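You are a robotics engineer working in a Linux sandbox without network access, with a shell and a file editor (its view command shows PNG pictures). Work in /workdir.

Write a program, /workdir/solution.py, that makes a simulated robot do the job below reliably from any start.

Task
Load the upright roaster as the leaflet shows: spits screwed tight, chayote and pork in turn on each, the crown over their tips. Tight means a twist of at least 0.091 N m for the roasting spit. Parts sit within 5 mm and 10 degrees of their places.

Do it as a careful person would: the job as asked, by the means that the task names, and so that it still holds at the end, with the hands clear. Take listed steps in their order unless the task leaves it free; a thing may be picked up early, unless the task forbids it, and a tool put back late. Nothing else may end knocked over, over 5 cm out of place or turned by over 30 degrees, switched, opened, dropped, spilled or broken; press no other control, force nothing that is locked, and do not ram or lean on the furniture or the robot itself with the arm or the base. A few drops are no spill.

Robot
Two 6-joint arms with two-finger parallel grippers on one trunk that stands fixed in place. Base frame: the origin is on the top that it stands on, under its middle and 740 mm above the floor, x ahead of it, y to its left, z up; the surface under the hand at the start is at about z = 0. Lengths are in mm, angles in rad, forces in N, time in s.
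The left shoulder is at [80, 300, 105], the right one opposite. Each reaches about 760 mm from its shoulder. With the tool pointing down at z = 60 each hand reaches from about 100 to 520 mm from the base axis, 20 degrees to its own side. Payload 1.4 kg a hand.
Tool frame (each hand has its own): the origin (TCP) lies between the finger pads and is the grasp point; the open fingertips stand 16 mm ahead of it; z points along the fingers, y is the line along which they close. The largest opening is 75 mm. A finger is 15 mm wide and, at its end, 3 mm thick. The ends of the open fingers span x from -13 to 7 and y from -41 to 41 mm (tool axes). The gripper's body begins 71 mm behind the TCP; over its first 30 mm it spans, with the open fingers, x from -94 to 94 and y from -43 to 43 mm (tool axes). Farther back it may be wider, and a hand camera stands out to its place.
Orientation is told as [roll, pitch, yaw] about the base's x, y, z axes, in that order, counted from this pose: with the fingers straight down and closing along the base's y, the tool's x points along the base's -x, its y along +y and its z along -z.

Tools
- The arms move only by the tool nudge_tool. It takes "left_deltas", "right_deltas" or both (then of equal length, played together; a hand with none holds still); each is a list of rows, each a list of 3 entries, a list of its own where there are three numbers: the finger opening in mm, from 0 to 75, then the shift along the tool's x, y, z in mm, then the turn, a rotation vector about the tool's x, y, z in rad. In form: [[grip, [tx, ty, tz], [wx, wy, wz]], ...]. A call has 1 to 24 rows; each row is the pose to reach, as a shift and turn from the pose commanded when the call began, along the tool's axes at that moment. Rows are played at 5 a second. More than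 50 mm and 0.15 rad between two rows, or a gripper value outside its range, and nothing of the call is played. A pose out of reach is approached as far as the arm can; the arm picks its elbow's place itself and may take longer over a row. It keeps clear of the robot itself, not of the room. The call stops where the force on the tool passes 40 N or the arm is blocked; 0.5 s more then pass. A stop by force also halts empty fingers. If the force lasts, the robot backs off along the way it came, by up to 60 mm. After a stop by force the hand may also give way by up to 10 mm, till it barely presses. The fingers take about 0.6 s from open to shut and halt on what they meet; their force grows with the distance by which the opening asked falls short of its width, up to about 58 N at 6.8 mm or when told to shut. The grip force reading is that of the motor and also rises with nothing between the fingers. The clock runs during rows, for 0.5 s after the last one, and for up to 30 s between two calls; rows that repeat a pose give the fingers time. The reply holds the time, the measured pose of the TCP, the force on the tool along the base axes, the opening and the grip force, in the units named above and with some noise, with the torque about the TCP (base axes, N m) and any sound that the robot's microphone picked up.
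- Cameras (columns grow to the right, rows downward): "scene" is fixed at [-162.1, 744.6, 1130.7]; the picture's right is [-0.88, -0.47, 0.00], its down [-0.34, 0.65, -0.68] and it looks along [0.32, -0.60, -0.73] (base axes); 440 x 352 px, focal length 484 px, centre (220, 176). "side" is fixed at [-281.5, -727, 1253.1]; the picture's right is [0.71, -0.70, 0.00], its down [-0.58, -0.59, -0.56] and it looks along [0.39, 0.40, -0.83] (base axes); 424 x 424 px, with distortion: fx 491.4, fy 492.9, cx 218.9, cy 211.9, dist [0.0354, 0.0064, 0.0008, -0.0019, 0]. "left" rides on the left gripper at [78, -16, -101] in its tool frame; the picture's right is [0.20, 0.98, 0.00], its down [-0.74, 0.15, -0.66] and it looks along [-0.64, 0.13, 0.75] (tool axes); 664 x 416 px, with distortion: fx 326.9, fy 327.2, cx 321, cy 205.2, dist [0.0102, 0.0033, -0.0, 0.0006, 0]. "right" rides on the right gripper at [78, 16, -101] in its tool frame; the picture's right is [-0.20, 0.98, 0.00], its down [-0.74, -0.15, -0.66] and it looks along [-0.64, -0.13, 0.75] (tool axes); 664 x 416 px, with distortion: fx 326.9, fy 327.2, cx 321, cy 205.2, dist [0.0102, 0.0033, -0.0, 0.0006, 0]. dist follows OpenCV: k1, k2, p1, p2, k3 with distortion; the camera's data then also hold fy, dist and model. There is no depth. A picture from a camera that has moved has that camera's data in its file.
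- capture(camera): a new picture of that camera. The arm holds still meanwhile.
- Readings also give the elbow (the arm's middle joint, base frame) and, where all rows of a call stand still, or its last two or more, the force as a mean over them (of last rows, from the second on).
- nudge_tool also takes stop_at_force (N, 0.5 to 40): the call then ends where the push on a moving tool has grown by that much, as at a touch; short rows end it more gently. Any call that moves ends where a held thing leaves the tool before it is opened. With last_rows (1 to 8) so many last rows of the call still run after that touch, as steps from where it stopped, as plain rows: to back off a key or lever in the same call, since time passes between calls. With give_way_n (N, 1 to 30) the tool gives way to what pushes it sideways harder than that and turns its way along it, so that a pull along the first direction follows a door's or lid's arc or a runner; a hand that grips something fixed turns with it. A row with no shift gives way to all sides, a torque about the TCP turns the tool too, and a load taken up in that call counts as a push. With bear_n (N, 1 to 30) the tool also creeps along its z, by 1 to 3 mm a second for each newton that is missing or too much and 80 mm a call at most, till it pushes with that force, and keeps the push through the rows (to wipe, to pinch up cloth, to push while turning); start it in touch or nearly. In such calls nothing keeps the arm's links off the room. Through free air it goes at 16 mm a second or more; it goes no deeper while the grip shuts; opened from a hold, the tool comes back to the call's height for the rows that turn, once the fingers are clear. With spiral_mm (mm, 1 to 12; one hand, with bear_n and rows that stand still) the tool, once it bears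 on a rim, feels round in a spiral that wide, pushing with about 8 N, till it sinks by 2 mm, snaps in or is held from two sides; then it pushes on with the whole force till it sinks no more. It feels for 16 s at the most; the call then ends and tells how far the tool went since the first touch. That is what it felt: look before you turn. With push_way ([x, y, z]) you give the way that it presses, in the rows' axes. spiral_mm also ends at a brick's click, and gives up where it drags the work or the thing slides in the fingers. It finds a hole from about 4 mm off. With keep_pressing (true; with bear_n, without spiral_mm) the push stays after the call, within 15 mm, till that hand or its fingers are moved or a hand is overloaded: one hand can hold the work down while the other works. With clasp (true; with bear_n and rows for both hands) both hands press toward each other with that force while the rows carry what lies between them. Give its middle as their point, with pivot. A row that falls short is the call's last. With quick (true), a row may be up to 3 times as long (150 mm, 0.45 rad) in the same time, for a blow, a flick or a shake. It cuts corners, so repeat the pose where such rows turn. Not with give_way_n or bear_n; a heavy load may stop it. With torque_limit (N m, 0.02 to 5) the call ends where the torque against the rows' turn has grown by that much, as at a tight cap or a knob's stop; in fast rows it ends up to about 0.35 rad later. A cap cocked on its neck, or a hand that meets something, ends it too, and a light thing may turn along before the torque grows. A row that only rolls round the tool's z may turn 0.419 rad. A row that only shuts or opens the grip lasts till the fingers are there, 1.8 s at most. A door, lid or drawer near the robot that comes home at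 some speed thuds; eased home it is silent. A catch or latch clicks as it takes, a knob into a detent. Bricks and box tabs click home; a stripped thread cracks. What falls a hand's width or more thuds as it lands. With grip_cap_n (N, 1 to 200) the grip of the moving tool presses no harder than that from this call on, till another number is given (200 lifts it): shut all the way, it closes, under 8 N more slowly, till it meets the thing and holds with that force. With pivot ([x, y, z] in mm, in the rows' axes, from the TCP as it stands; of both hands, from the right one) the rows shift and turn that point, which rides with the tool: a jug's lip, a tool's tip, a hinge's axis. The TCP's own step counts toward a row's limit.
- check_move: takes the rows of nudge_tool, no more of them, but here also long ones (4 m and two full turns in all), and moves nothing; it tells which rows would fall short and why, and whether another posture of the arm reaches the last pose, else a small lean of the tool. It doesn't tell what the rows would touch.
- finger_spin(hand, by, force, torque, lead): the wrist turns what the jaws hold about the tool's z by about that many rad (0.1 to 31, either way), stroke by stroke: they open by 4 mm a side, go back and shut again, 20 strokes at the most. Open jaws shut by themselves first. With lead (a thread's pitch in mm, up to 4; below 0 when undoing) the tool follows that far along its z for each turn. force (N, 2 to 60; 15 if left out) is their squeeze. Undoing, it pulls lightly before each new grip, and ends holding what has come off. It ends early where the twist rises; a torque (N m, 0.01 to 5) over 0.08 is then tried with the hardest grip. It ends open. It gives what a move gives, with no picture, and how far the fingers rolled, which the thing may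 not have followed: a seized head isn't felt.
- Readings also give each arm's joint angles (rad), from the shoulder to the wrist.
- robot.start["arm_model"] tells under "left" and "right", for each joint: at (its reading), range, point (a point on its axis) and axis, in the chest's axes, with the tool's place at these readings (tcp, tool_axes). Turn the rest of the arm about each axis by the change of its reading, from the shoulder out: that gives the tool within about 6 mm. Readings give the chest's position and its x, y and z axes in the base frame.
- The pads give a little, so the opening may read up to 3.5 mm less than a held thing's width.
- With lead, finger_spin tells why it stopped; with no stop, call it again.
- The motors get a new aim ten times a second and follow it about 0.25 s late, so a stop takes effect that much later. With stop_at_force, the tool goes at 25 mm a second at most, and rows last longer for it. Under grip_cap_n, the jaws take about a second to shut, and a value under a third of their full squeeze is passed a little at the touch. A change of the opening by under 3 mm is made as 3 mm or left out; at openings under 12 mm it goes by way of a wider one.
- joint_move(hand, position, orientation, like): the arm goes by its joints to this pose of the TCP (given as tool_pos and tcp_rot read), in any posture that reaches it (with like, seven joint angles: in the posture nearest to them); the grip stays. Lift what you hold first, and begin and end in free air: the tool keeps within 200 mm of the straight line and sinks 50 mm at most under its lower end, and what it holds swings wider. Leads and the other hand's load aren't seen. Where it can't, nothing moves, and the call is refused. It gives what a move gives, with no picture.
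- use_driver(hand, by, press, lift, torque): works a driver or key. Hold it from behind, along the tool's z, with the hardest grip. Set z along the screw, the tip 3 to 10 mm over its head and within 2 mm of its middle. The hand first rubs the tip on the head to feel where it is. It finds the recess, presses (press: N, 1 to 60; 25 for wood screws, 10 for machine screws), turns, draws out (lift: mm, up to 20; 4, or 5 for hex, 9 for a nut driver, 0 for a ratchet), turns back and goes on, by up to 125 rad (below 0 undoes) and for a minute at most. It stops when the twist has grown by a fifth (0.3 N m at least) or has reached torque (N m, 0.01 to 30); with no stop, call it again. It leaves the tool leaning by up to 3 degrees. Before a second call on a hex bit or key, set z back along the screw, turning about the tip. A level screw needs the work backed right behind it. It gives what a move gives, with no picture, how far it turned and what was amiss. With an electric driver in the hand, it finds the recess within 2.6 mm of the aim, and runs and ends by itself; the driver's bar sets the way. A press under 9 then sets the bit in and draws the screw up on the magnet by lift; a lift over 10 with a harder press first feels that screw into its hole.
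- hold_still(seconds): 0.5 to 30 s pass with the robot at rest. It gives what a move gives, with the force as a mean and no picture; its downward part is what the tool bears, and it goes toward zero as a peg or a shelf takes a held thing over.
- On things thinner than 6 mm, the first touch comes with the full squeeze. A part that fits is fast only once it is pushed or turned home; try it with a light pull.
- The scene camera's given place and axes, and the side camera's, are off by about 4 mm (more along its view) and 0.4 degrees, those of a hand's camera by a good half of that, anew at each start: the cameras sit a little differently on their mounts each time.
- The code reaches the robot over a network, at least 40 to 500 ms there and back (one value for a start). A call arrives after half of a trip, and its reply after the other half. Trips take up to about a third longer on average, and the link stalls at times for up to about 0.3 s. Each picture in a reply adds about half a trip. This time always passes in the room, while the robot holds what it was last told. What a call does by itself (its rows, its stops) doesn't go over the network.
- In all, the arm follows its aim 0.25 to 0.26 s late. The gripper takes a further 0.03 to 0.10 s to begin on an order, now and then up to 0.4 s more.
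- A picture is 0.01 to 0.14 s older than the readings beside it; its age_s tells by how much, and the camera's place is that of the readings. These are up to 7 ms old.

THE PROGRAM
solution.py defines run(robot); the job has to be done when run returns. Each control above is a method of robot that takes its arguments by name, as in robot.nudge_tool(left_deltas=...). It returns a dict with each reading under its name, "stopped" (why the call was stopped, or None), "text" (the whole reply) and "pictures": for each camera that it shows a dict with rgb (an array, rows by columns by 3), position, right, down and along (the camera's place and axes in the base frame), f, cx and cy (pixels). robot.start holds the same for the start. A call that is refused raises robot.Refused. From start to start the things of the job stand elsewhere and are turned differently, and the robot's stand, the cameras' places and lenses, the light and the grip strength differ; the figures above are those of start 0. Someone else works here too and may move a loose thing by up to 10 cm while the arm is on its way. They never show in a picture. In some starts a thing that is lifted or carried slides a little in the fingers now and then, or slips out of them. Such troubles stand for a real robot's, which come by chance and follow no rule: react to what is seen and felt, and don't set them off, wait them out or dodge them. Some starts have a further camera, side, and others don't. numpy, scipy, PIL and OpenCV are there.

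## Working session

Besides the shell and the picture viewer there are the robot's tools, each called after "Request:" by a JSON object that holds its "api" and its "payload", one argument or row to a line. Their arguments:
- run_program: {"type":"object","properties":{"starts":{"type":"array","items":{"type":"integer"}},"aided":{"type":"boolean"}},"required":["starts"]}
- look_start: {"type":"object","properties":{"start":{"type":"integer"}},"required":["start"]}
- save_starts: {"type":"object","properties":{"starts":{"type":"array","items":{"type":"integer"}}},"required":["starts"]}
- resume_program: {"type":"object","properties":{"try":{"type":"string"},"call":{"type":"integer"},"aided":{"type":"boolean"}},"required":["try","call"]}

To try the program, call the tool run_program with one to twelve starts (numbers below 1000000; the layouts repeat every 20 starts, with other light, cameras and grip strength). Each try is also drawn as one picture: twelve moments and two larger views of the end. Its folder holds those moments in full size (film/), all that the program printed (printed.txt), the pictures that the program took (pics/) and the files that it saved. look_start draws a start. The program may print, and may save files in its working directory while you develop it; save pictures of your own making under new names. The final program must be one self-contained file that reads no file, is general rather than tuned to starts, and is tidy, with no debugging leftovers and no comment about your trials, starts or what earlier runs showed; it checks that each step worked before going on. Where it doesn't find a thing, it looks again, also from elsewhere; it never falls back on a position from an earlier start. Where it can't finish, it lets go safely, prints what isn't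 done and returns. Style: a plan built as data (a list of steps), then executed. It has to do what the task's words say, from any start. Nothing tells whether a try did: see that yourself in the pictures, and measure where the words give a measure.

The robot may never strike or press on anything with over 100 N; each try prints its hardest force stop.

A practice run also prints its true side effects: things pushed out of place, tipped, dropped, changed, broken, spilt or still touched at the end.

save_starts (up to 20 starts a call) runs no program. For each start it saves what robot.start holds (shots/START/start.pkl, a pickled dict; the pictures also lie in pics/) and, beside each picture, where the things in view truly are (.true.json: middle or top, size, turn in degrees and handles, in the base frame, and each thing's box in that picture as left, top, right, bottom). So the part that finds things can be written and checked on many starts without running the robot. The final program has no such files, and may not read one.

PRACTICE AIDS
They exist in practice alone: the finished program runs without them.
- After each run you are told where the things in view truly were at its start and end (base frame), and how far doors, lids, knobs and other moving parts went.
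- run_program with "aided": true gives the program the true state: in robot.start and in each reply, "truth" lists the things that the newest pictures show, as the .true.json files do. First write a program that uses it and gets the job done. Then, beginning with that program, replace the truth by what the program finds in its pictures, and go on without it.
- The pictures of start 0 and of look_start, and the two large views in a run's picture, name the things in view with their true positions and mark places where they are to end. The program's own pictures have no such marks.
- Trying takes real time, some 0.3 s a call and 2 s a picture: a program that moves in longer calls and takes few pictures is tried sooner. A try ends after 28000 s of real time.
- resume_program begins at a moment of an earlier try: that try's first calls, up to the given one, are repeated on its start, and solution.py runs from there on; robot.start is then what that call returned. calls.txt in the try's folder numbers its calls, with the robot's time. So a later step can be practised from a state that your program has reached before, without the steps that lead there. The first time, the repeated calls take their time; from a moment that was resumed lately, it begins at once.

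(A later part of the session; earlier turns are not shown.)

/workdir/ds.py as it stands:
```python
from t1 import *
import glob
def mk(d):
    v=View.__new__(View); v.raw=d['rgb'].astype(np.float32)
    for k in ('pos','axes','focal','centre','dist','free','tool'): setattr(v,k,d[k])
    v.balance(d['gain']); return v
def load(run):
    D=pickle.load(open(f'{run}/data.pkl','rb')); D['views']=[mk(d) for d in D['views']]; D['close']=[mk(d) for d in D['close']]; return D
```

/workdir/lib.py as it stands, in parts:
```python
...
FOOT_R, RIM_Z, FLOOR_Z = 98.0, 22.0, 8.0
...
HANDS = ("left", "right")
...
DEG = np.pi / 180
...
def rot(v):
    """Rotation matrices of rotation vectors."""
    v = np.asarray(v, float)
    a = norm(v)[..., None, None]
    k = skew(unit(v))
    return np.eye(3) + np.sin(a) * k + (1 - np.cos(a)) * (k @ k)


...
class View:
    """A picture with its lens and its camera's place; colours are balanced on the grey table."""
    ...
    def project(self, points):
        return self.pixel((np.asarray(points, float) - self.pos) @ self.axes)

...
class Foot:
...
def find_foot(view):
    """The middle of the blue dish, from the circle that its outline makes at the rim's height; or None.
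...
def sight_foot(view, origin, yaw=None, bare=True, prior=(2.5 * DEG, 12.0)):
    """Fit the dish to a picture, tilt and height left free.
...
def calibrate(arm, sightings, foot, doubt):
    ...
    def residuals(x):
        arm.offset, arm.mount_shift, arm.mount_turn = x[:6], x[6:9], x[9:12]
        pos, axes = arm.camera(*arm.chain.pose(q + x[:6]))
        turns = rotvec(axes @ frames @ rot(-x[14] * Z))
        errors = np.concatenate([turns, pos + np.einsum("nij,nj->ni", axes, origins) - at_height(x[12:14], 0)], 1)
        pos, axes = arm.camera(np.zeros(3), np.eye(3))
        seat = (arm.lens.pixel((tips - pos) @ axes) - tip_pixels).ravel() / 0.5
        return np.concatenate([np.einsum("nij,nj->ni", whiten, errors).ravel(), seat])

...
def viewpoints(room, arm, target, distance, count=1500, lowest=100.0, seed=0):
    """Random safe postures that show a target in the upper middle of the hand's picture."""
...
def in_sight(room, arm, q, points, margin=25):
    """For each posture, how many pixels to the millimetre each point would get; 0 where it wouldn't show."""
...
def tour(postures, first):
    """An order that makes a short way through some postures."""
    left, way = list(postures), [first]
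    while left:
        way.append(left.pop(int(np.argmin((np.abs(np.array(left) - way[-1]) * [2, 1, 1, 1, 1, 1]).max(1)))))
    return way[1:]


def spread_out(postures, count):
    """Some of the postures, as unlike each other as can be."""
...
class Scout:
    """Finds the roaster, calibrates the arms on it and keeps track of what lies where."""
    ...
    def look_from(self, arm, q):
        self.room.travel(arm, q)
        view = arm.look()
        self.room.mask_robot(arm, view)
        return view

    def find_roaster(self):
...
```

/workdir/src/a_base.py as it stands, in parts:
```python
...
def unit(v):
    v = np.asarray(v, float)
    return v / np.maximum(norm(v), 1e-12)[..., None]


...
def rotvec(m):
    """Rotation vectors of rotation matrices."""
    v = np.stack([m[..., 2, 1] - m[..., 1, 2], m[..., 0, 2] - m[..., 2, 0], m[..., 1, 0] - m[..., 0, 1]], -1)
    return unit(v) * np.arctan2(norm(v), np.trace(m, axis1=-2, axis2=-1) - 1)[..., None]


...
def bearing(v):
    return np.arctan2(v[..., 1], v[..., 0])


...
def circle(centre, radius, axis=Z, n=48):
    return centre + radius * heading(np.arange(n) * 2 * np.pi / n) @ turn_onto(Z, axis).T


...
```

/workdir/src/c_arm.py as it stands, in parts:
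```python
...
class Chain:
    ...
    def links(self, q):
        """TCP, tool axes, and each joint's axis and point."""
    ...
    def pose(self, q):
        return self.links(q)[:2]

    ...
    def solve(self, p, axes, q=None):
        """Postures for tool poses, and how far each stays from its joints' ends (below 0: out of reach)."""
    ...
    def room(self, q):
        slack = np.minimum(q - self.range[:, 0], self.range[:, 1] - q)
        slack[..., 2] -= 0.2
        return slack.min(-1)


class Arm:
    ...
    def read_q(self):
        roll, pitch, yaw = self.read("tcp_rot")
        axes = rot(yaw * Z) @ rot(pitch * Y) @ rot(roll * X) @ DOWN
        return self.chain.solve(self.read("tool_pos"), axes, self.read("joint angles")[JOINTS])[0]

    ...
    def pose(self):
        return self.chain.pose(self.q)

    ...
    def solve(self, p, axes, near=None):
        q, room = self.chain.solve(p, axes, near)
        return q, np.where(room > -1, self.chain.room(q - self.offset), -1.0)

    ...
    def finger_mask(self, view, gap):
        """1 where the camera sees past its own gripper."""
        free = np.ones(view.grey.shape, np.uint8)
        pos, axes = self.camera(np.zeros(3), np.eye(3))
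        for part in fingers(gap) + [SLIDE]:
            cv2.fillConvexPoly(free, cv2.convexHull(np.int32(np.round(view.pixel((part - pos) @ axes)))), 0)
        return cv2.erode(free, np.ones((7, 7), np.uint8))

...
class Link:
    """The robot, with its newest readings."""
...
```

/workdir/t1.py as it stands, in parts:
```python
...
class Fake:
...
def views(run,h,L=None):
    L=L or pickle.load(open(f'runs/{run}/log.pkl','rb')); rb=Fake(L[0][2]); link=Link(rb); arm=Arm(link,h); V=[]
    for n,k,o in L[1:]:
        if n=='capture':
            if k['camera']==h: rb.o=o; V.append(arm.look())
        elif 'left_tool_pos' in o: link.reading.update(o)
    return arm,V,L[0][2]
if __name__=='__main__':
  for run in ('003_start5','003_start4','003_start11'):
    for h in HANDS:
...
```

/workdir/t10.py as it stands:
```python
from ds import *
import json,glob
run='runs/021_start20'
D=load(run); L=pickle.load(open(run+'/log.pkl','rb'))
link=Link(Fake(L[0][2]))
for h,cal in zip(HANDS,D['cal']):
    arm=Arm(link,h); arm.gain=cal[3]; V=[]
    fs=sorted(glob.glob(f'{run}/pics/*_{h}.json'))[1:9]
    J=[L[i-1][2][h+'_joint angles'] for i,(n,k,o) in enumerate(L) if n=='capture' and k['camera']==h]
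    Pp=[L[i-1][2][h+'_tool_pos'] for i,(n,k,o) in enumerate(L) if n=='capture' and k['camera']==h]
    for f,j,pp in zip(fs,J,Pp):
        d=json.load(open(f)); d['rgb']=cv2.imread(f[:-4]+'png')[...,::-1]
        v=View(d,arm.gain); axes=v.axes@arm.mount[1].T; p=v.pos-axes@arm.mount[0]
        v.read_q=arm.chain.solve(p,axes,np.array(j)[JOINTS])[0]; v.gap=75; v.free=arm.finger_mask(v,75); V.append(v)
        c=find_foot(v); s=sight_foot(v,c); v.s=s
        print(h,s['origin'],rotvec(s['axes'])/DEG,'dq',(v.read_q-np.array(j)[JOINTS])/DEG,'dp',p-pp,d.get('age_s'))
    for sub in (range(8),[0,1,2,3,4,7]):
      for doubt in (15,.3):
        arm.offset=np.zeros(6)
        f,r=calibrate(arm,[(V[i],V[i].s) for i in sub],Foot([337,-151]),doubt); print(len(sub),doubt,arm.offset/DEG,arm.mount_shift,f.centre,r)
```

```bash
cd /workdir; cat >> t10.py <<'E'
    print('per view joint errors (true-read), mount shift 0 / fitted')
    for v in V:
        s=v.s; Rf=rot(4*DEG*Z); Rl=v.axes.T@s['axes']; ol=v.axes.T@(s['origin']-v.pos)
        ca=Rf@Rl.T; cp=np.array([337,-151,0])-ca@ol
        ax=ca@arm.mount[1].T; p=cp-ax@(arm.mount[0]+[2,1,-1])
        q=arm.chain.solve(p,ax,v.read_q)[0]; p0,a0=arm.chain.pose(v.read_q)
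        print(v.read_q/DEG,(q-v.read_q)/DEG,'dp',p-p0,'dR',rotvec(a0.T@ax)/DEG)
E
python3 t10.py | grep -A9 'per view'; grep -c . runs/021_start20/calls.txt; python3 - <<'E'
import pickle
L=pickle.load(open('/workdir/runs/021_start20/log.pkl','rb'))
for n,k,o in L[:26]:
    if n=='capture' and o.get('truth'): print([t['centre'] for t in o['truth'] if 'foot' in t['name']],end=' ')
E
```

```text
per view joint errors (true-read), mount shift 0 / fitted
[  33.12   28.53   56.86   79.21   65.52 -110.92] [-0.93  1.24 -1.96  3.03 -1.12 -4.35] dp [-0.07  3.7  -0.93] dR [ 1.23 -1.49  2.56]
[  36.28   -2.16  116.13   34.59   63.9  -113.04] [-1.53  1.09 -1.    2.75 -1.5  -5.04] dp [ 1.36  4.84 -3.74] dR [ 1.43 -1.5   2.58]
[ 65.06 -18.31 126.26  32.83 105.76 -82.23] [-1.73  0.63 -0.13  2.04 -2.09 -5.4 ] dp [ 3.02  4.55 -7.03] dR [ 2.87 -0.77  4.72]
[ 56.48  13.13  82.27  55.3   90.06 -13.85] [-0.93  0.44  0.04  2.01 -1.49 -4.79] dp [ 0.93  8.97 -5.63] dR [1.7  2.08 3.94]
[35.11 19.23 96.18 33.05 51.12 73.44] [-0.68  0.69 -1.23  2.99 -1.19 -4.6 ] dp [-2.42  6.43 -1.84] dR [-1.16  1.3   2.58]
[34.43 40.66 43.15 82.54 52.06 81.66] [-0.41  1.4  -2.87  3.21 -0.94 -3.91] dp [-3.09  4.52  2.07] dR [-0.95  1.03  2.52]
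[ 66.94  39.09  49.57  75.41 109.35 113.04] [-0.7   1.59 -1.45  2.53 -1.26 -4.42] dp [ -2.01   7.97 -10.3 ] dR [-2.94  0.04  4.64]
[ 71.01   1.28 111.75  27.07 111.42 106.03] [-0.95  0.8   0.14  1.48 -1.34 -4.81] dp [ -0.14   7.84 -13.77] dR [-2.62  0.13  4.97]
right [ 330.04 -142.34  -17.59] [3.25 6.21 2.79] dq [-0.1   0.14 -0.13 -0.05 -0.08 -0.11] dp [ 0.58 -0.15 -0.41] 0.039
--
per view joint errors (true-read), mount shift 0 / fitted
[-13.39 -40.08 137.38  58.96  55.04  45.67] [-1.56 -5.98  0.3   0.97  0.03 -3.77] dp [-7.94 -3.89  8.49] dR [-2.71 -3.86 -5.32]
[ -2.2   -2.27 100.91  82.11  63.22  -0.5 ] [ 0.37 -5.28  3.61 -4.45  0.94 -1.56] dp [-1.38 -2.1  -0.22] dR [ 1.04 -5.3  -4.6 ]
[ 42.47 -11.31  99.69  79.32  98.84  27.73] [ 5.49 -2.97  1.05 -2.78  2.44  3.42] dp [-7.58 16.37  7.32] dR [-1.82 -5.35 -0.99]
[ 60.84 -20.26 126.71  51.88 127.24  80.6 ] [ 6.93 -1.1  -0.6   1.06  3.6   5.99] dp [-15.87  17.82  12.11] dR [-4.4 -1.5  1.4]
[ 77.77 -13.21 124.23  75.26 130.19 -37.94] [ 7.56  1.47 -1.66  0.59  0.7   7.92] dp [-20.08  21.78   1.35] dR [ 3.84 -2.92  1.94]
[ 52.49 -64.11 139.53  68.53 110.89 -69.3 ] [21.61 -0.68 -2.53  4.9  13.91 19.34] dp [-9.56  9.75 18.23] dR [ 6.49 -2.26  2.95]
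[ 13.77 -55.58 140.1   61.24  78.26 -92.3 ] [12.09 -7.2  -0.19 -0.56  4.16  6.55] dp [-12.42  21.93  20.18] dR [ 6.13 -3.43 -4.16]
[  -4.61  -13.92  118.48   78.     57.61 -104.76] [ 0.07 -5.78  3.01 -3.62  0.6  -1.81] dp [ 2.01 -1.29  5.75] dR [ 5.01  2.03 -5.27]
111
[[337.0, -151.0, 11.0]] [[337.0, -151.0, 11.0]] [[337.0, -151.0, 11.0]] [[337.0, -151.0, 11.0]] [[337.0, -151.0, 11.0]] [[337.0, -151.0, 11.0]] [[337.0, -151.0, 11.0]] [[337.0, -151.0, 11.0]] [[337.0, -151.0, 11.0]] [[337.0, -151.0, 11.0]] [[337.0, -151.0, 11.0]] 
```

```bash
cd /workdir; python3 - <<'E'
import pickle,numpy as np
np.set_printoptions(precision=3,suppress=True,linewidth=170)
st=pickle.load(open('shots/0/start.pkl','rb'))
m=st['arm_model']['right']
for i in range(7): print(i,m['at'][i],m['range'][i],m['point'][i],m['axis'][i])
E
cat cal3.py | head -50
```

```text
0 0.00367 [-2.58309, 3.01942] [60.0, -300.0, -40.9] [0.0, 0.0, 1.0]
1 0.4407 [-1.53589, 2.05949] [80.0, -299.9, 0.0] [-0.0037, 1.0, 0.0]
2 0.0 [0.0, 0.0] [80.0, -299.9, 0.0] [0.0, 0.0, 0.0]
3 1.26833 [0.03491, 3.05433] [192.6, -299.5, 238.8] [-0.0037, 1.0, 0.0]
4 1.44251 [-1.53589, 1.53589] [443.6, -298.6, 264.5] [-0.0037, 1.0, 0.0]
5 1.56224 [0.03491, 3.10669] [482.3, -298.4, 190.1] [-0.9999, -0.0037, 0.0099]
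6 0.01117 [-2.05949, 2.05949] [442.5, -298.3, 155.2] [-0.01, 0.0085, -0.9999]
from cal2 import *
def tau(A,q):
    # gravity moments of three lumped masses about each joint (m*kg)
    p,R,Jm,ax,P=A.fk(q,True)
    ms=[(1,(P[1]+P[2])/2,1.0),(2,(P[2]+P[3])/2,1.0),(3,P[3],.4),(4,P[4],.4),(5,p-R[:,2]*100,.7)]
    T=np.zeros(6)
    for last,c,m in ms:
        for j in range(last+1): T[j]+=np.dot(ax[j],np.cross(c-P[j],[0,0,-9.81*m]))/1000
    return T
if __name__=='__main__':
 for run in sys.argv[1:]:
  st,foot,yaw,out=pickle.load(open(f'v/f_{run}.pkl','rb'))
  for h in('left','right'):
    A=Arm(st['arm_model'][h]); O=[o for o in out if o['h']==h and len(o['M'])>=2 and o['rms']<.16 and abs(o['x'][:3]).max()<.12]
    D=[]
    for o in O:
        c=Cam(o['pic']); p,R=np.array(o['r'][h+'_tool_pos']),rpy2R(o['r'][h+'_tcp_rot']); q=np.array(o['r'][h+'_joint angles'])[J]
        q2,e=A.ik(p,R,q); _,_,Jm,_,_=A.fk(q2,True); x=o['x']
        pt=c.t+x[3:]+rv(x[:3])@(p-c.t)
        D.append((Jm,R,np.r_[pt-p,x[:3]],tau(A,q2),q2,p,q2-q,R.T@(c.t-p)))
    print(run,h,len(D),'ik-q',np.abs([d[6] for d in D]).max(0)*1000,'mount',np.mean([d[7] for d in D],0),np.std([d[7] for d in D],0))
    W=np.r_[1,1,1,200,200,200]
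    for name in('off','off+flex'):
        rows=[];y=[]
        for Jm,R,e,T,q,p,_,_ in D:
            M=np.zeros((6,6)); M[:3,:3]=R; M[3:,3:]=R
            F=np.zeros((6,3)); F[0,0]=F[1,1]=1; F[5,2]=1; F[:3,2]=np.cross([0,0,1],p-foot)
            rows.append(W[:,None]*np.hstack([Jm,M,F]+([Jm[:,1:5]*T[1:5]] if name!='off' else []))); y.append(W*e)
        X=np.vstack(rows);y=np.concatenate(y); sg=np.r_[[.05]*6,[2]*3,[.005]*3,.3,.3,.005,[.05]*4][:X.shape[1]]
        b=np.linalg.solve(X.T@X+np.diag(.5/sg**2),X.T@y); r=(y-X@b).reshape(-1,6)/W
        print('  ',name,'off',np.degrees(b[:6]),'mt',b[6:9],np.degrees(b[9:12]),'flex',np.degrees(b[15:]),'res',r[:,:3].std(0),np.degrees(r[:,3:].std(0)))
    rj=np.array([np.linalg.solve(d[0],a) for d,a in zip(D,r)]); print('   joint res',np.degrees(rj.std(0)),'tau',np.mean([d[3] for d in D],0),np.std([d[3] for d in D],0))
```

```bash
cd /workdir; cat > t11.py <<'E'
from ds import *
import json,glob,itertools
from scipy.optimize import least_squares
def sightings(run,h,n=8):
    D=pickle.load(open(run+'/data.pkl','rb')); L=pickle.load(open(run+'/log.pkl','rb'))
    link=Link(Fake(L[0][2])); arm=Arm(link,h); arm.gain=D['cal'][HANDS.index(h)][3]; V=[]
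    fs=sorted(glob.glob(f'{run}/pics/*_{h}.json'))[1:]
    I=[i for i,(n,k,o) in enumerate(L) if n=='capture' and k['camera']==h]
    for f,i in list(zip(fs,I))[:n]:
        j=np.array(L[i-1][2][h+'_joint angles'])[JOINTS]
        jp=[np.array(o[h+'_joint angles'])[JOINTS] for n_,k,o in L[:i-1] if h+'_joint angles' in o][-1]
        d=json.load(open(f)); d['rgb']=cv2.imread(f[:-4]+'png')[...,::-1]
        v=View(d,arm.gain); axes=v.axes@arm.mount[1].T; p=v.pos-axes@arm.mount[0]
        v.read_q=arm.chain.solve(p,axes,j)[0]; v.gap=75; v.free=arm.finger_mask(v,75); v.dir=np.sign(j-jp)
        c=find_foot(v)
        if c is None: continue
        v.s=sight_foot(v,c)
        if v.s and v.s['studs']>=2 and v.s['rim']>60: V.append(v)
    ft=[t for t in D['things'] if 'foot' in t['name']][0]
    return arm,V,np.array(ft['centre'])*[1,1,0],(ft['yaw']+90)*DEG
def tau(arm,q):
    p,R,ax,P=arm.chain.links(q)
    ms=[(1,(P[1]+P[2])/2,1.0),(2,(P[2]+P[3])/2,1.0),(3,P[3],.4),(4,P[4],.4),(5,p-R[:,2]*100-R[:,0]*30,.7)]
    T=np.zeros(6)
    for last,c,m in ms:
        for j in range(last+1): T[j]+=np.dot(ax[j],np.cross(c-P[j],[0,0,-9.81*m]))/1000
    return T
if __name__=='__main__':
  for h in HANDS:
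    arm,V,c,yaw=sightings('runs/021_start20',h,25); print(h,len(V))
    rows=[];ys=[]
    for v in V:
        s=v.s; Rl=v.axes.T@s['axes']; ol=v.axes.T@(s['origin']-v.pos)
        yy=yaw+np.round((bearing(s['axes'][:,0])-yaw)/(120*DEG))*120*DEG
        ca=rot(yy*Z)@Rl.T; v.true=(c-ca@ol,ca); v.tau=tau(arm,v.read_q)
    def res(x,extra):
        out=[]
        for v in V:
            q=v.read_q+x[:6]; sh=np.zeros(3); B=np.eye(3); k=9; tw=None
            for e in extra:
                if e[0]=='scale': q=q+np.eye(6)[e[1]]*x[k]*v.read_q[e[1]]
                if e[0]=='flex': q=q+np.eye(6)[e[1]]*x[k]*v.tau[e[1]]
                if e[0]=='sign': q=q+np.eye(6)[e[1]]*x[k]*np.tanh(v.tau[e[1]]/.1)
                if e[0]=='dir': q=q+np.eye(6)[e[1]]*x[k]*v.dir[e[1]]
                if e[0]=='shift': sh=sh+np.eye(3)[e[1]]*x[k]*500
                if e[0]=='tilt': B=rot(np.eye(3)[e[1]]*x[k])@B
                if e[0]=='twist': tw=(e[1],x[k])
                k+=1
            p,a,ax,P=arm.chain.links(q)
            if tw: Rt=rot(unit(P[tw[0]+1]-P[tw[0]])*tw[1]); p=P[tw[0]]+Rt@(p-P[tw[0]]); a=Rt@a
            p=arm.chain.base+B@(p-arm.chain.base)+sh; a=B@a
            cp,ca=p+a@(arm.mount[0]+x[6:9]),a@arm.mount[1]
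            dR=v.true[1]@ca.T; out.append(np.r_[v.true[0]+dR@(c-cp)-c,rotvec(dR)*250])
        return np.r_[np.ravel(out),x[6:9]/2,x[:6]/(2*DEG)]
    E=[(a,j) for a in('scale','flex','sign','dir') for j in range(6)]+[(a,j) for a in('shift','tilt') for j in range(3)]+[('twist',1),('twist',2)]
    ex=[]
    for it in range(4):
        R=[]
        for e in [None]+E:
            ee=ex+([e] if e else []); r=least_squares(res,np.zeros(9+len(ee)),args=(ee,),x_scale=np.r_[[.01]*6,[1]*3,[.01]*len(ee)]); R.append((np.sqrt(np.mean(r.fun**2)),e,r.x))
        if it==0: print(' base %.2f'%R[0][0])
        R.sort(key=lambda r:r[0]); print('  ',[('%.2f'%a,b) for a,b,_ in R[:3]],R[0][2][:6]/DEG,R[0][2][9:]/DEG); ex.append(R[0][1])
E
python3 t11.py
```

```text
left 9
 base 1.13
   [('0.96', ('tilt', 0)), ('0.98', ('dir', 1)), ('0.98', ('tilt', 1))] [-1.35 -0.16 -0.42  2.3  -2.02 -4.65] [0.93]
   [('0.85', ('shift', 0)), ('0.87', ('flex', 3)), ('0.88', ('dir', 1))] [-0.97 -0.71  0.14  2.16 -2.03 -4.31] [1.15 0.49]
   [('0.76', ('tilt', 1)), ('0.77', ('dir', 1)), ('0.79', ('dir', 5))] [-0.89  0.02  0.27  1.97 -2.12 -4.15] [ 0.77  0.58 -0.62]
   [('0.70', ('dir', 5)), ('0.71', ('dir', 1)), ('0.72', ('dir', 0))] [-0.9   0.04  0.24  1.99 -2.11 -4.14] [ 0.76  0.57 -0.61 -0.17]
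right 10
 base 5.64
   [('4.59', ('shift', 0)), ('5.32', ('scale', 1)), ('5.33', ('flex', 1))] [ 0.91 -0.67 -0.95 -4.49  0.37 -1.07] [-2.66]
   [('4.40', ('twist', 1)), ('4.49', ('dir', 0)), ('4.50', ('scale', 0))] [ 2.36 -0.4  -1.46 -4.28  0.92 -1.33] [-2.87 -1.64]
   [('4.30', ('scale', 0)), ('4.31', ('sign', 1)), ('4.35', ('scale', 1))] [ 2.83  0.06 -1.22 -4.99  0.97 -1.27] [-2.97 -1.66 -0.86]
   [('4.24', ('sign', 1)), ('4.27', ('scale', 1)), ('4.27', ('flex', 1))] [ 2.87 -0.49 -0.95 -4.91  0.99 -1.25] [-2.79 -1.7  -0.73  0.39]
```

```bash
cd /workdir; cat > t12.py <<'E'
from t11 import *
run='runs/021_start20'; D=pickle.load(open(run+'/data.pkl','rb')); L=pickle.load(open(run+'/log.pkl','rb'))
arm,V,c,yaw=sightings(run,'right',8); ims=[]
for i,(n,k,o) in enumerate(L[:20]):
    if n=='capture' and k['camera']=='right': print(L[i-1][2]['right_wrist_force'],L[i-1][2]['right_ft_torque'],L[i-1][2]['right_elbow'],L[i-1][2]['right_tool_pos'])
for v in [V[i] for i in (1,2,4,5,6,7)]:
    s=v.s; Rl=v.axes.T@s['axes']; ol=v.axes.T@(s['origin']-v.pos)
    ca=rot(yaw*Z)@Rl.T; v.pos,v.axes=c-ca@ol,ca
    im=np.ascontiguousarray(v.raw[...,::-1].astype(np.uint8))
    for t in D['things']:
        if 'round' in t['name']:
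            for u in v.project(circle(np.array(t['centre']),20,n=16)): cv2.circle(im,tuple(int(a) for a in np.clip(u,-99,999)),1,(0,0,255),-1)
    for u in v.project(circle(c+22*Z,98,n=60)): cv2.circle(im,tuple(int(a) for a in u),1,(0,255,0),-1)
    ims.append(im)
cv2.imwrite('v/a.png',np.vstack([np.hstack(ims[:3]),np.hstack(ims[3:])]))
E
python3 t12.py
```

```text
[0.9, -1.0, 1.4] [-0.01, 0.02, -0.02] [-86.0, -265.1, 307.0] [233.4, -216.6, 147.2]
[-2.2, 0.8, -1.7] [0.0, -0.02, -0.04] [70.0, -300.0, 369.0] [276.5, -233.6, 169.3]
[-0.6, -2.1, -1.3] [-0.02, 0.05, 0.02] [37.2, -321.0, 364.1] [229.2, -152.2, 186.9]
[1.3, 1.5, 1.0] [0.0, 0.04, 0.04] [25.0, -362.2, 352.8] [243.8, -105.4, 121.4]
[-0.6, 0.1, -0.3] [0.04, -0.03, -0.02] [50.9, -338.9, 362.0] [218.9, -175.0, 151.9]
[1.0, 0.5, 1.0] [-0.02, 0.06, 0.04] [-73.0, -472.2, 220.9] [210.4, -265.2, 157.9]
[-0.4, 0.9, 2.0] [-0.03, 0.04, -0.04] [-130.9, -347.9, 255.0] [238.0, -266.3, 135.8]
```

View /workdir/v/a.png

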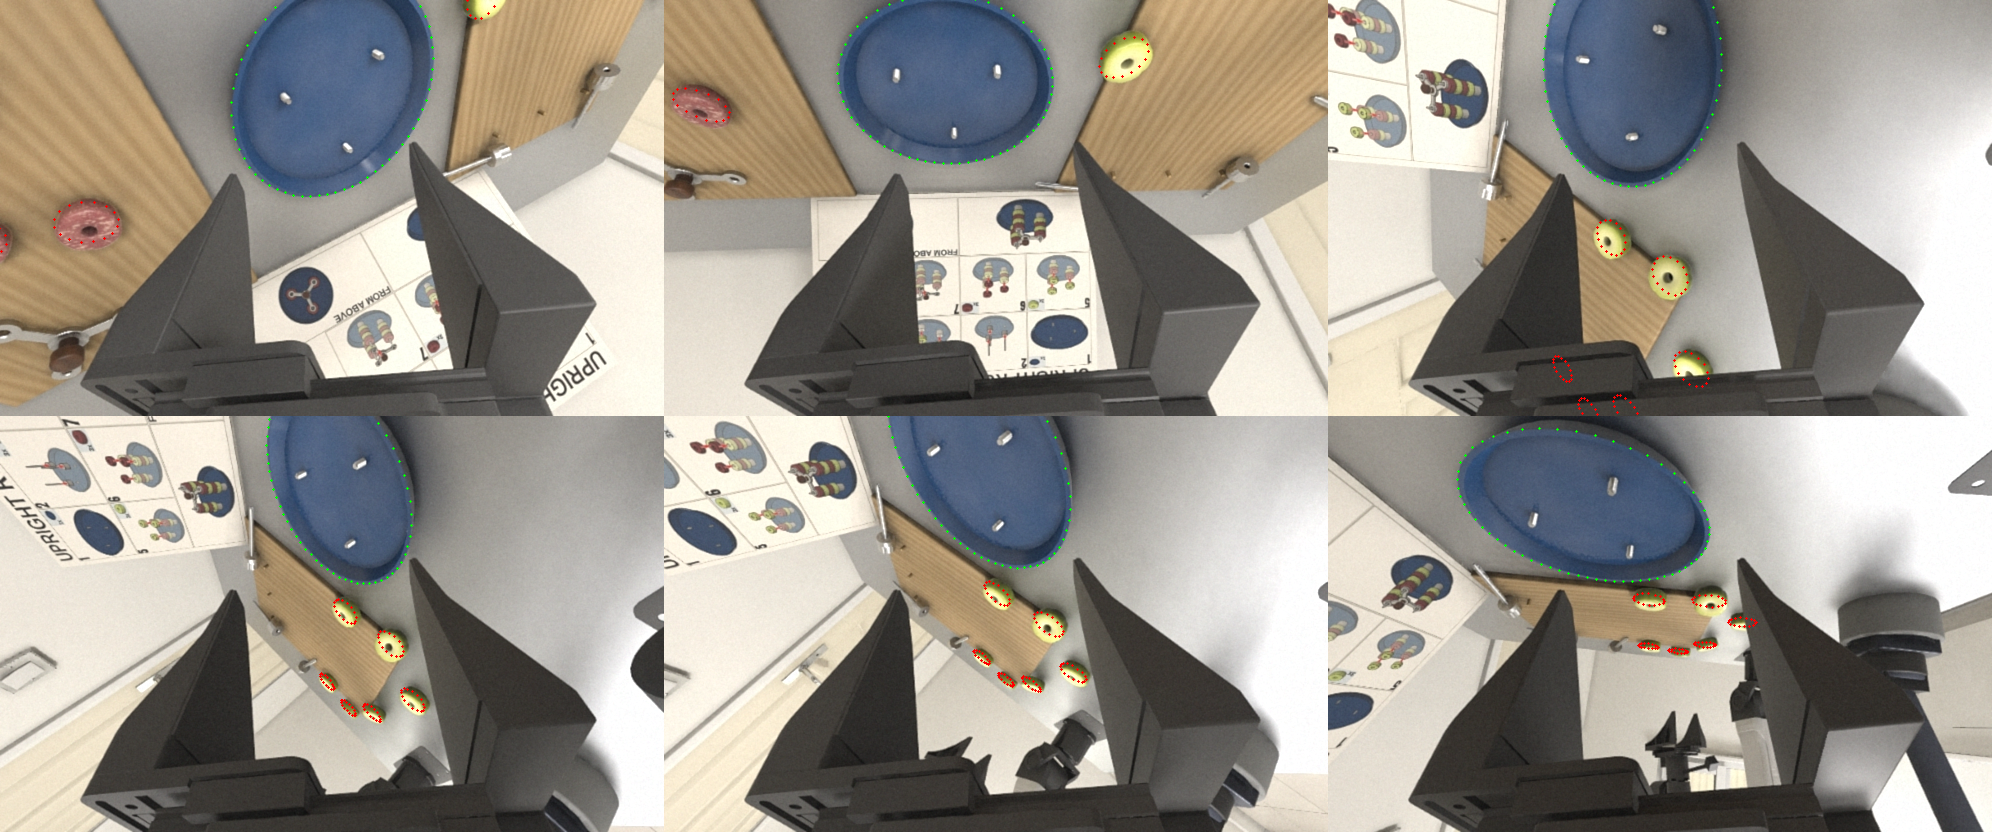

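```bash
cd /workdir; cat > t12.py <<'E'
from t11 import *
import t1
def prep(arm,V,c,yaw):
    for v in V:
        s=v.s; Rl=v.axes.T@s['axes']; ol=v.axes.T@(s['origin']-v.pos)
        yy=yaw+np.round((bearing(s['axes'][:,0])-yaw)/(120*DEG))*120*DEG
        ca=rot(yy*Z)@Rl.T; v.true=(c-ca@ol,ca)
    Q=np.array([v.read_q for v in V]); P,A=arm.chain.pose(Q); TP=np.array([v.true[0] for v in V]); TA=np.array([v.true[1] for v in V])
    def res(x,mode):
        if mode=='none': p,a=arm.chain.pose(Q+x[:6])
        if mode=='after': p,a=arm.chain.pose(Q+x[:6]); p=p-x[9:12]
        if mode=='before': p,a=arm.chain.pose(arm.chain.solve(P-x[9:12],A,Q)[0]+x[:6])
        cp,ca=p+a@(arm.mount[0]+x[6:9]),a@arm.mount[1]
        dR=TA@np.swapaxes(ca,1,2)
        return np.r_[np.c_[TP+np.einsum('nij,nj->ni',dR,c-cp)-c,rotvec(dR)*250].ravel(),x[6:9]/2,x[:6]/(3*DEG),x[9:]/30]
    for mode in('none','after','before'):
        r=least_squares(res,np.zeros(12),args=(mode,),x_scale=np.r_[[.01]*6,[1]*6],diff_step=None,jac='3-point' if mode!='before' else lambda x,m:np.stack([(res(x+d,m)-res(x-d,m))/(2*d.sum()) for d in np.diag(np.r_[[.002]*6,[.5]*6])],1))
        x=r.x; p0=arm.chain.pose(arm.chain.at)[0]; home=arm.chain.pose(arm.chain.at+x[:6])[0]-p0
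        print('  ',mode,'%.2f'%np.sqrt(np.mean(r.fun**2)),'off',x[:6]/DEG,'mount',x[6:9],'s',x[9:],'Jd(home)',home)
if __name__=='__main__':
  for h in HANDS:
    arm,V,c,yaw=sightings('runs/021_start20',h,25); print(h,len(V)); prep(arm,V,c,yaw)
  for run in ('003_start5','003_start4','003_start11'):
    for h in HANDS:
        arm,V,st=t1.views(run,h); ft=[t for t in st['truth'] if 'foot' in t['name']][0]; W=[]
        for v in V:
            c=find_foot(v)
            if c is None: continue
            v.s=sight_foot(v,c)
            if v.s and v.s['studs']>=2 and v.s['rim']>60 and v.s['spread']<.16: W.append(v)
        print(run,h,len(W)); prep(arm,W,np.array(ft['centre'])*[1,1,0],(ft['yaw']+90)*DEG)
E
python3 t12.py
```

```text
left 9
   none 1.07 off [-1.18  0.65 -0.35  2.14 -1.6  -4.79] mount [ 4.12  0.2  -0.57] s [0. 0. 0.] Jd(home) [-7.26  5.89 -0.57]
   after 0.97 off [-1.21  0.31  0.6   1.63 -1.55 -4.84] mount [ 4.24  0.46 -1.51] s [-1.1   2.63 -2.16] Jd(home) [-8.97  6.24 -2.53]
   before 0.97 off [-1.22  0.32  0.61  1.61 -1.56 -4.85] mount [ 4.24  0.47 -1.38] s [-0.96  2.57 -2.38] Jd(home) [-8.94  6.26 -2.62]
right 10
   none 5.51 off [ 2.8  -3.29  3.47 -6.11  0.54  0.49] mount [ -1.14  -1.71 -17.06] s [0. 0. 0.] Jd(home) [10.72 15.87  1.78]
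   after 4.49 off [ 0.89 -0.71 -1.4  -4.01  0.36 -1.09] mount [-1.72 -2.22 -0.39] s [22.68 -0.49  2.62] Jd(home) [21.74  3.77  7.05]
   before 4.80 off [ 0.88 -1.69 -1.24 -2.99  0.85 -1.27] mount [-0.29 -2.73 -6.74] s [14.4  -5.99  7.91] Jd(home) [16.27  2.03 12.54]
003_start5 left 23
   none 1.11 off [-1.07 -0.09  1.39 -0.04 -1.88 -0.38] mount [-0.67 -0.78 -2.76] s [0. 0. 0.] Jd(home) [-5.04  1.09 -4.41]
   after 1.07 off [-1.32  0.28  0.87  0.1  -1.93 -0.6 ] mount [-0.85 -0.69 -1.71] s [ 2.89 -0.61 -0.54] Jd(home) [-3.51  2.6  -4.46]
   before 1.07 off [-1.32  0.29  0.86  0.09 -1.94 -0.6 ] mount [-0.85 -0.68 -1.72] s [ 2.92 -0.71 -0.54] Jd(home) [-3.42  2.59 -4.51]
003_start5 right 21
   none 1.07 off [ 0.81 -1.44  2.09 -2.56 -0.11  0.25] mount [ 2.02 -0.49 -5.26] s [0. 0. 0.] Jd(home) [ 2.18  5.33 -1.41]
   after 0.60 off [-0.61 -0.14  0.04 -1.88 -0.3  -1.07] mount [ 1.51 -0.32 -1.64] s [10.93 -1.99  0.2 ] Jd(home) [ 7.73 -3.6  -0.59]
   before 0.59 off [-0.62 -0.15  0.09 -1.94 -0.25 -1.09] mount [ 1.51 -0.31 -1.29] s [11.   -1.85 -0.4 ] Jd(home) [ 7.75 -3.84 -0.79]
003_start4 left 26
   none 1.01 off [ 0.01 -0.54  1.08 -0.77  0.29  0.96] mount [-0.85  0.94 -0.51] s [0. 0. 0.] Jd(home) [-1.    0.04 -1.49]
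   after 0.90 off [-0.82 -0.03  0.59 -0.75  0.17  0.18] mount [-0.79  0.84  0.16] s [ 5.08  2.44 -0.97] Jd(home) [ 0.94  5.22 -2.55]
   before 0.90 off [-0.83 -0.01  0.57 -0.75  0.17  0.18] mount [-0.79  0.83  0.17] s [ 5.19  2.34 -1.02] Jd(home) [ 1.    5.26 -2.61]
003_start4 right 27
   none 0.92 off [-0.63 -0.55  1.71 -0.94 -1.48  1.16] mount [-0.24 -1.03 -2.64] s [0. 0. 0.] Jd(home) [-2.7   1.45 -3.73]
   after 0.84 off [-1.15  0.2   0.93 -0.96 -1.6   0.67] mount [-0.2  -0.72 -1.94] s [ 4.93  0.9  -1.79] Jd(home) [ 0.68 -1.65 -5.05]
   before 0.83 off [-1.15  0.21  0.93 -0.99 -1.6   0.66] mount [-0.2  -0.72 -1.9 ] s [ 5.    1.04 -1.93] Jd(home) [ 0.81 -1.69 -5.18]
003_start11 left 21
   none 1.08 off [-1.48  1.14 -0.33  1.79 -1.98 -1.14] mount [-3.82  0.32  4.13] s [0. 0. 0.] Jd(home) [-5.8   3.79 -3.55]
   after 1.01 off [-1.31  0.68  0.24  1.71 -1.95 -0.99] mount [-3.49  0.19  2.76] s [-2.97  1.46  1.2 ] Jd(home) [-7.84  2.72 -3.06]
   before 1.01 off [-1.34  0.68  0.27  1.7  -1.95 -1.01] mount [-3.5   0.19  2.82] s [-2.8   1.66  1.  ] Jd(home) [-7.87  2.91 -3.16]
003_start11 right 21
   none 1.25 off [-0.12 -0.17  0.68 -0.49 -0.89 -4.98] mount [-4.18  2.78  3.01] s [0. 0. 0.] Jd(home) [-0.44 -1.98 -1.92]
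   after 1.09 off [-1.4  -0.4   0.12  0.25 -0.96 -6.19] mount [-4.43  2.63  0.69] s [ 3.44 -6.95  5.74] Jd(home) [ -1.56 -10.22   1.92]
   before 1.09 off [-1.4  -0.33  0.11  0.17 -0.96 -6.19] mount [-4.43  2.63  0.98] s [ 3.96 -6.6   5.17] Jd(home) [ -1.13 -10.21   1.49]
```

```bash
cd /workdir; cp solution.py collect.py; cat > solution.py <<'E'
import sys; sys.path.insert(0,'/workdir')
from exp import *
@guarded
def run(robot):
    S=Scout(robot); S.find_roaster(); arm=S.arms[1]; room=S.room; c=np.array([337,-151,0.]); room.foot=Foot(c)
    pool=viewpoints(room,arm,c+15*Z,(240,400),4000,lowest=100)
    pool=pool[(in_sight(room,arm,pool,c+circle(RIM_Z*Z,70,n=8))>0).all(1)]
    Q=tour(spread_out(pool,30),arm.q)
    a=np.array([52.49,-64.11,139.53,68.53,110.89,-69.3])*DEG; b=np.array([13.77,-55.58,140.1,61.24,78.26,-92.3])*DEG
    Q+=[a,(2*a+b)/3,(a+2*b)/3,b,(a+b)/2,a]+Q[-4:][::-1]
    for q in Q: S.look_from(arm,q)
    pickle.dump(dict(things=robot.start['truth'],cal=[(0,0,0,None)]*2),open('data.pkl','wb'))
    robot.log=[(n,k,{a:b for a,b in o.items() if a!='pictures' or n=='start'}) for n,k,o in robot.log]
E
```

```text
(no output)
```

Request:
{"api": "run_program", "payload": {
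  "starts": [20],
  "aided": true
}}

```text
start 20: the program ran to its end; ended at 134 s after 87 calls; force stops 0; side effects: none; picture: runs/022_start20/film.png
truly, at the start (base frame, mm): roaster foot middle [337.0, -151.0, 11.0], turned -86.0 degrees; chayote round middle [229.0, 289.0, 16.0], turned 97.0 degrees; pork round middle [230.0, -384.0, 19.0], turned -176.0 degrees; chayote round middle [292.0, 259.0, 19.0], turned -178.0 degrees; pork round middle [348.0, -377.0, 19.0], turned -114.0 degrees; chayote round middle [185.0, 215.0, 15.0], turned 36.0 degrees; pork round middle [296.0, -528.0, 19.0], turned 178.0 degrees; chayote round middle [289.0, 1.0, 19.0], turned -79.0 degrees; pork round middle [324.0, -440.0, 19.0], turned -90.0 degrees; chayote round middle [214.0, -7.0, 16.0], turned -135.0 degrees; pork round middle [174.0, -543.0, 9.0], turned 22.0 degrees; chayote round middle [150.0, 80.0, 9.0], turned 163.0 degrees; pork round middle [355.0, -530.0, 19.0], turned 178.0 degrees; roaster crown middle [474.0, -480.0, 25.0], turned -126.0 degrees; roasting spit middle [357.0, 283.0, 14.0], turned -21.0 degrees; roasting spit middle [495.0, 244.0, 19.0], turned 88.0 degrees
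truly, at the end (base frame, mm): roaster foot middle [337.0, -151.0, 11.0], turned -86.0 degrees; chayote round middle [229.0, 289.0, 16.0], turned 97.0 degrees; pork round middle [230.0, -384.0, 19.0], turned -176.0 degrees; chayote round middle [292.0, 259.0, 19.0], turned -178.0 degrees; pork round middle [348.0, -377.0, 19.0], turned -114.0 degrees; chayote round middle [185.0, 215.0, 15.0], turned 36.0 degrees; pork round middle [296.0, -528.0, 19.0], turned 178.0 degrees; chayote round middle [289.0, 1.0, 19.0], turned -79.0 degrees; pork round middle [324.0, -440.0, 19.0], turned -90.0 degrees; chayote round middle [214.0, -7.0, 16.0], turned -135.0 degrees; pork round middle [174.0, -543.0, 9.0], turned 22.0 degrees; chayote round middle [150.0, 80.0, 9.0], turned 163.0 degrees; pork round middle [355.0, -530.0, 19.0], turned 178.0 degrees; roaster crown middle [474.0, -480.0, 25.0], turned -126.0 degrees; roasting spit middle [357.0, 283.0, 14.0], turned -21.0 degrees; roasting spit middle [495.0, 244.0, 19.0], turned 88.0 degrees
```

```bash
cd /workdir; cat > t13.py <<'E'
from t12 import *
arm,V,c,yaw=sightings('runs/022_start20','right',50); print(len(V)); prep(arm,V,c,yaw)
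np.set_printoptions(precision=1,suppress=True,linewidth=170,formatter={'float':lambda x:'%6.1f'%x})
out=[]
for v in V:
    ax=v.true[1]@arm.mount[1].T; p=v.true[0]-ax@(arm.mount[0]+[2,1,-1]); p0,a0=arm.chain.pose(v.read_q)
    B=rot(v.read_q[0]*Z)
    print(v.read_q/DEG,'dp',p-p0,'dR(arm)',rotvec(ax@a0.T)@B/DEG,''.join('+' if d>0 else '-' for d in v.dir))
    out.append((v.read_q,v.true,v.dir))
pickle.dump((arm.chain,arm.mount,out,c),open('v/cal20.pkl','wb'))
E
python3 t13.py
```

```text
38
   none 7.36 off [ 2.54 -2.75  2.9  -6.14  1.31 -0.12] mount [  0.71   0.36 -18.61] s [0. 0. 0.] Jd(home) [13.47 11.71  0.98]
   after 6.52 off [ 0.63 -0.56 -1.27 -4.44  1.12 -1.69] mount [-0.06 -0.74  4.06] s [24.67 -0.41 -3.16] Jd(home) [23.22 -0.51  5.51]
   before 7.32 off [ 2.05 -2.69  1.67 -4.97  1.48 -0.59] mount [  1.17   0.12 -20.  ] s [ 0.46 -4.13  6.51] Jd(home) [13.31  7.87  6.  ]
[ -28.9  -10.3  118.2   78.5   40.9   33.5] dp [ -11.4   -6.9   -1.8] dR(arm) [  -0.8   -7.3    1.8] ++++-+
[  -9.5  -38.9  141.8   50.8   52.0   42.2] dp [  -8.0   -2.5    8.2] dR(arm) [  -1.4   -7.2    1.1] +-+-++
[  -3.2  -31.4  117.0   76.3   62.5   50.9] dp [  -6.1   -1.2    7.9] dR(arm) [  -1.2   -6.6    1.6] ++-+++
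[  10.1  -36.3  133.8   52.9   71.6   82.1] dp [  -7.3    3.4   13.7] dR(arm) [  -1.3   -6.2    1.4] +-+-++
[  14.5  -55.6  124.4   77.7   75.7   74.2] dp [  -9.4    3.3   18.5] dR(arm) [  -0.1   -6.9    1.2] +--++-
[  22.2  -16.7   97.7   77.2   80.2  103.5] dp [  -9.3    7.1   14.6] dR(arm) [  -0.9   -6.1    1.9] ++--++
[  43.3  -35.6  134.5   52.5  105.9   72.2] dp [ -10.1   14.1   14.7] dR(arm) [  -1.3   -5.2    1.3] +-+-+-
[  42.5  -57.2  127.7   69.5   93.3   52.1] dp [  -4.8    7.4   20.8] dR(arm) [   0.1   -7.0   -2.1] ---+--
[  29.2  -20.9  111.4   72.0   92.3   16.6] dp [  -8.9   18.1    9.0] dR(arm) [  -1.3   -5.9    4.1] -+-+--
[  46.9  -27.2  128.0   54.1  104.2   -5.7] dp [  -8.5   16.2   11.9] dR(arm) [  -1.5   -5.4    1.5] +-+-+-
[  50.8  -58.8  129.6   73.9  108.3  -41.0] dp [  -2.9    1.9   18.8] dR(arm) [  -3.0   -6.1   -1.2] +-+++-
[  57.0  -33.0  130.1   59.6  119.1  -81.6] dp [ -14.9   19.2   15.2] dR(arm) [  -1.6   -5.2    2.0] +++-+-
[  38.5   -2.3   95.0   83.5  101.3  -96.9] dp [  -5.7   20.9   10.0] dR(arm) [  -1.2   -5.3    2.2] -+-+--
[  18.4  -16.0  108.5   75.9   78.5  -59.3] dp [   0.0    8.7    9.5] dR(arm) [  -1.3   -6.7    1.9] --+--+
[   3.3  -20.5  128.2   53.4   60.5  -54.0] dp [   0.4    1.5   10.4] dR(arm) [  -1.3   -7.1    1.5] --+--+
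[  -4.3  -34.0  115.8   79.2   65.2  -16.9] dp [  -2.3   -2.4    8.3] dR(arm) [  -1.4   -6.9    1.6] ---+++
[ -24.3  -18.9  120.1   82.3   46.3  -52.7] dp [  -4.4   -9.7   -0.0] dR(arm) [  -0.8   -7.5    1.5] -+++--
[  -0.6  -39.5  136.8   59.8   64.4 -105.8] dp [  -1.6    0.4   16.8] dR(arm) [  -1.0   -7.0    1.2] +-+-+-
[  -0.6  -15.0  116.2   75.0   64.3 -110.9] dp [   1.6    1.2    9.9] dR(arm) [  -0.8   -7.1    1.8] -+-+--
[   6.9   15.5   89.5   82.3   63.0 -102.9] dp [   6.8    4.2    6.8] dR(arm) [  -0.3   -8.4    7.2] ++-+-+
[  21.5  -47.7  122.3   76.6   91.3 -109.5] dp [  -7.5    8.7   21.5] dR(arm) [  -0.6   -7.0    1.5] +-+-+-
[  34.8  -51.6  145.1   47.1   96.6  -89.0] dp [  -9.7   10.5   23.3] dR(arm) [  -1.3   -6.7    1.4] +-+-++
[  68.9   -8.8  107.1   83.2  116.5  -16.1] dp [ -16.6   22.5    1.6] dR(arm) [  -1.1   -4.9    1.7] ++-+++
[  82.6  -39.1  143.7   65.4  135.8  -39.6] dp [ -21.6   19.1    8.2] dR(arm) [  -2.0   -4.5    1.6] +-+-+-
[  51.4   11.8   95.1   72.6  114.5   32.7] dp [ -10.3   19.5    2.9] dR(arm) [  -1.2   -5.0    1.9] -+-+-+
[  67.1  -22.0  114.1   72.4  116.2   55.3] dp [ -17.7   20.2    8.8] dR(arm) [  -1.3   -4.6    1.6] +-+-++
[  70.9  -63.4  130.8   75.6  113.3   96.4] dp [  -1.2    1.2   16.2] dR(arm) [  -3.4   -2.8   -1.1] +-++-+
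[  64.7    6.7   94.1   82.6  120.7  103.0] dp [ -18.5   22.8    4.9] dR(arm) [  -0.8   -4.7    2.0] -++---
[   2.5    1.3   97.7   79.2   63.5   31.5] dp [  -4.3    1.4    1.2] dR(arm) [  -1.1   -6.8    2.1] -+-+-+
[  52.2  -64.4  139.6   68.4  110.7  -68.8] dp [  -9.9   17.9   22.1] dR(arm) [  -0.9   -8.7    2.4] +-+-+-
[  39.6  -61.4  139.8   66.5  100.4  -76.3] dp [  -8.2   13.2   20.9] dR(arm) [  -0.6   -7.8    1.9] -++---
[  25.7  -58.7  140.0   64.2   88.7  -85.0] dp [  -6.2    8.9   21.0] dR(arm) [  -0.7   -7.5    1.5] -++---
[  13.6  -55.8  140.1   61.9   78.6  -91.9] dp [  -5.3    5.3   21.7] dR(arm) [  -0.9   -7.4    1.3] -++---
[  32.3  -60.1  140.1   64.3   93.2  -81.9] dp [  -7.5   10.5   20.6] dR(arm) [  -0.4   -7.3    1.4] +--+++
[  52.3  -64.0  139.6   68.2  110.1  -70.2] dp [  -8.2   12.6   21.5] dR(arm) [  -1.5   -8.0    1.1] +--+++
[   2.6    1.3   97.9   79.0   63.4   31.3] dp [  -4.0    1.4    1.4] dR(arm) [  -1.2   -6.7    2.2] -+-+-+
[  64.6    6.4   94.6   82.0  119.4  102.1] dp [ -18.0   22.1    4.9] dR(arm) [  -0.7   -4.7    1.8] ++-+++
[  72.2  -63.5  131.0   75.8  114.5   97.3] dp [   7.0    7.3   28.4] dR(arm) [  -8.7   -6.9   -0.1] ++++++
```

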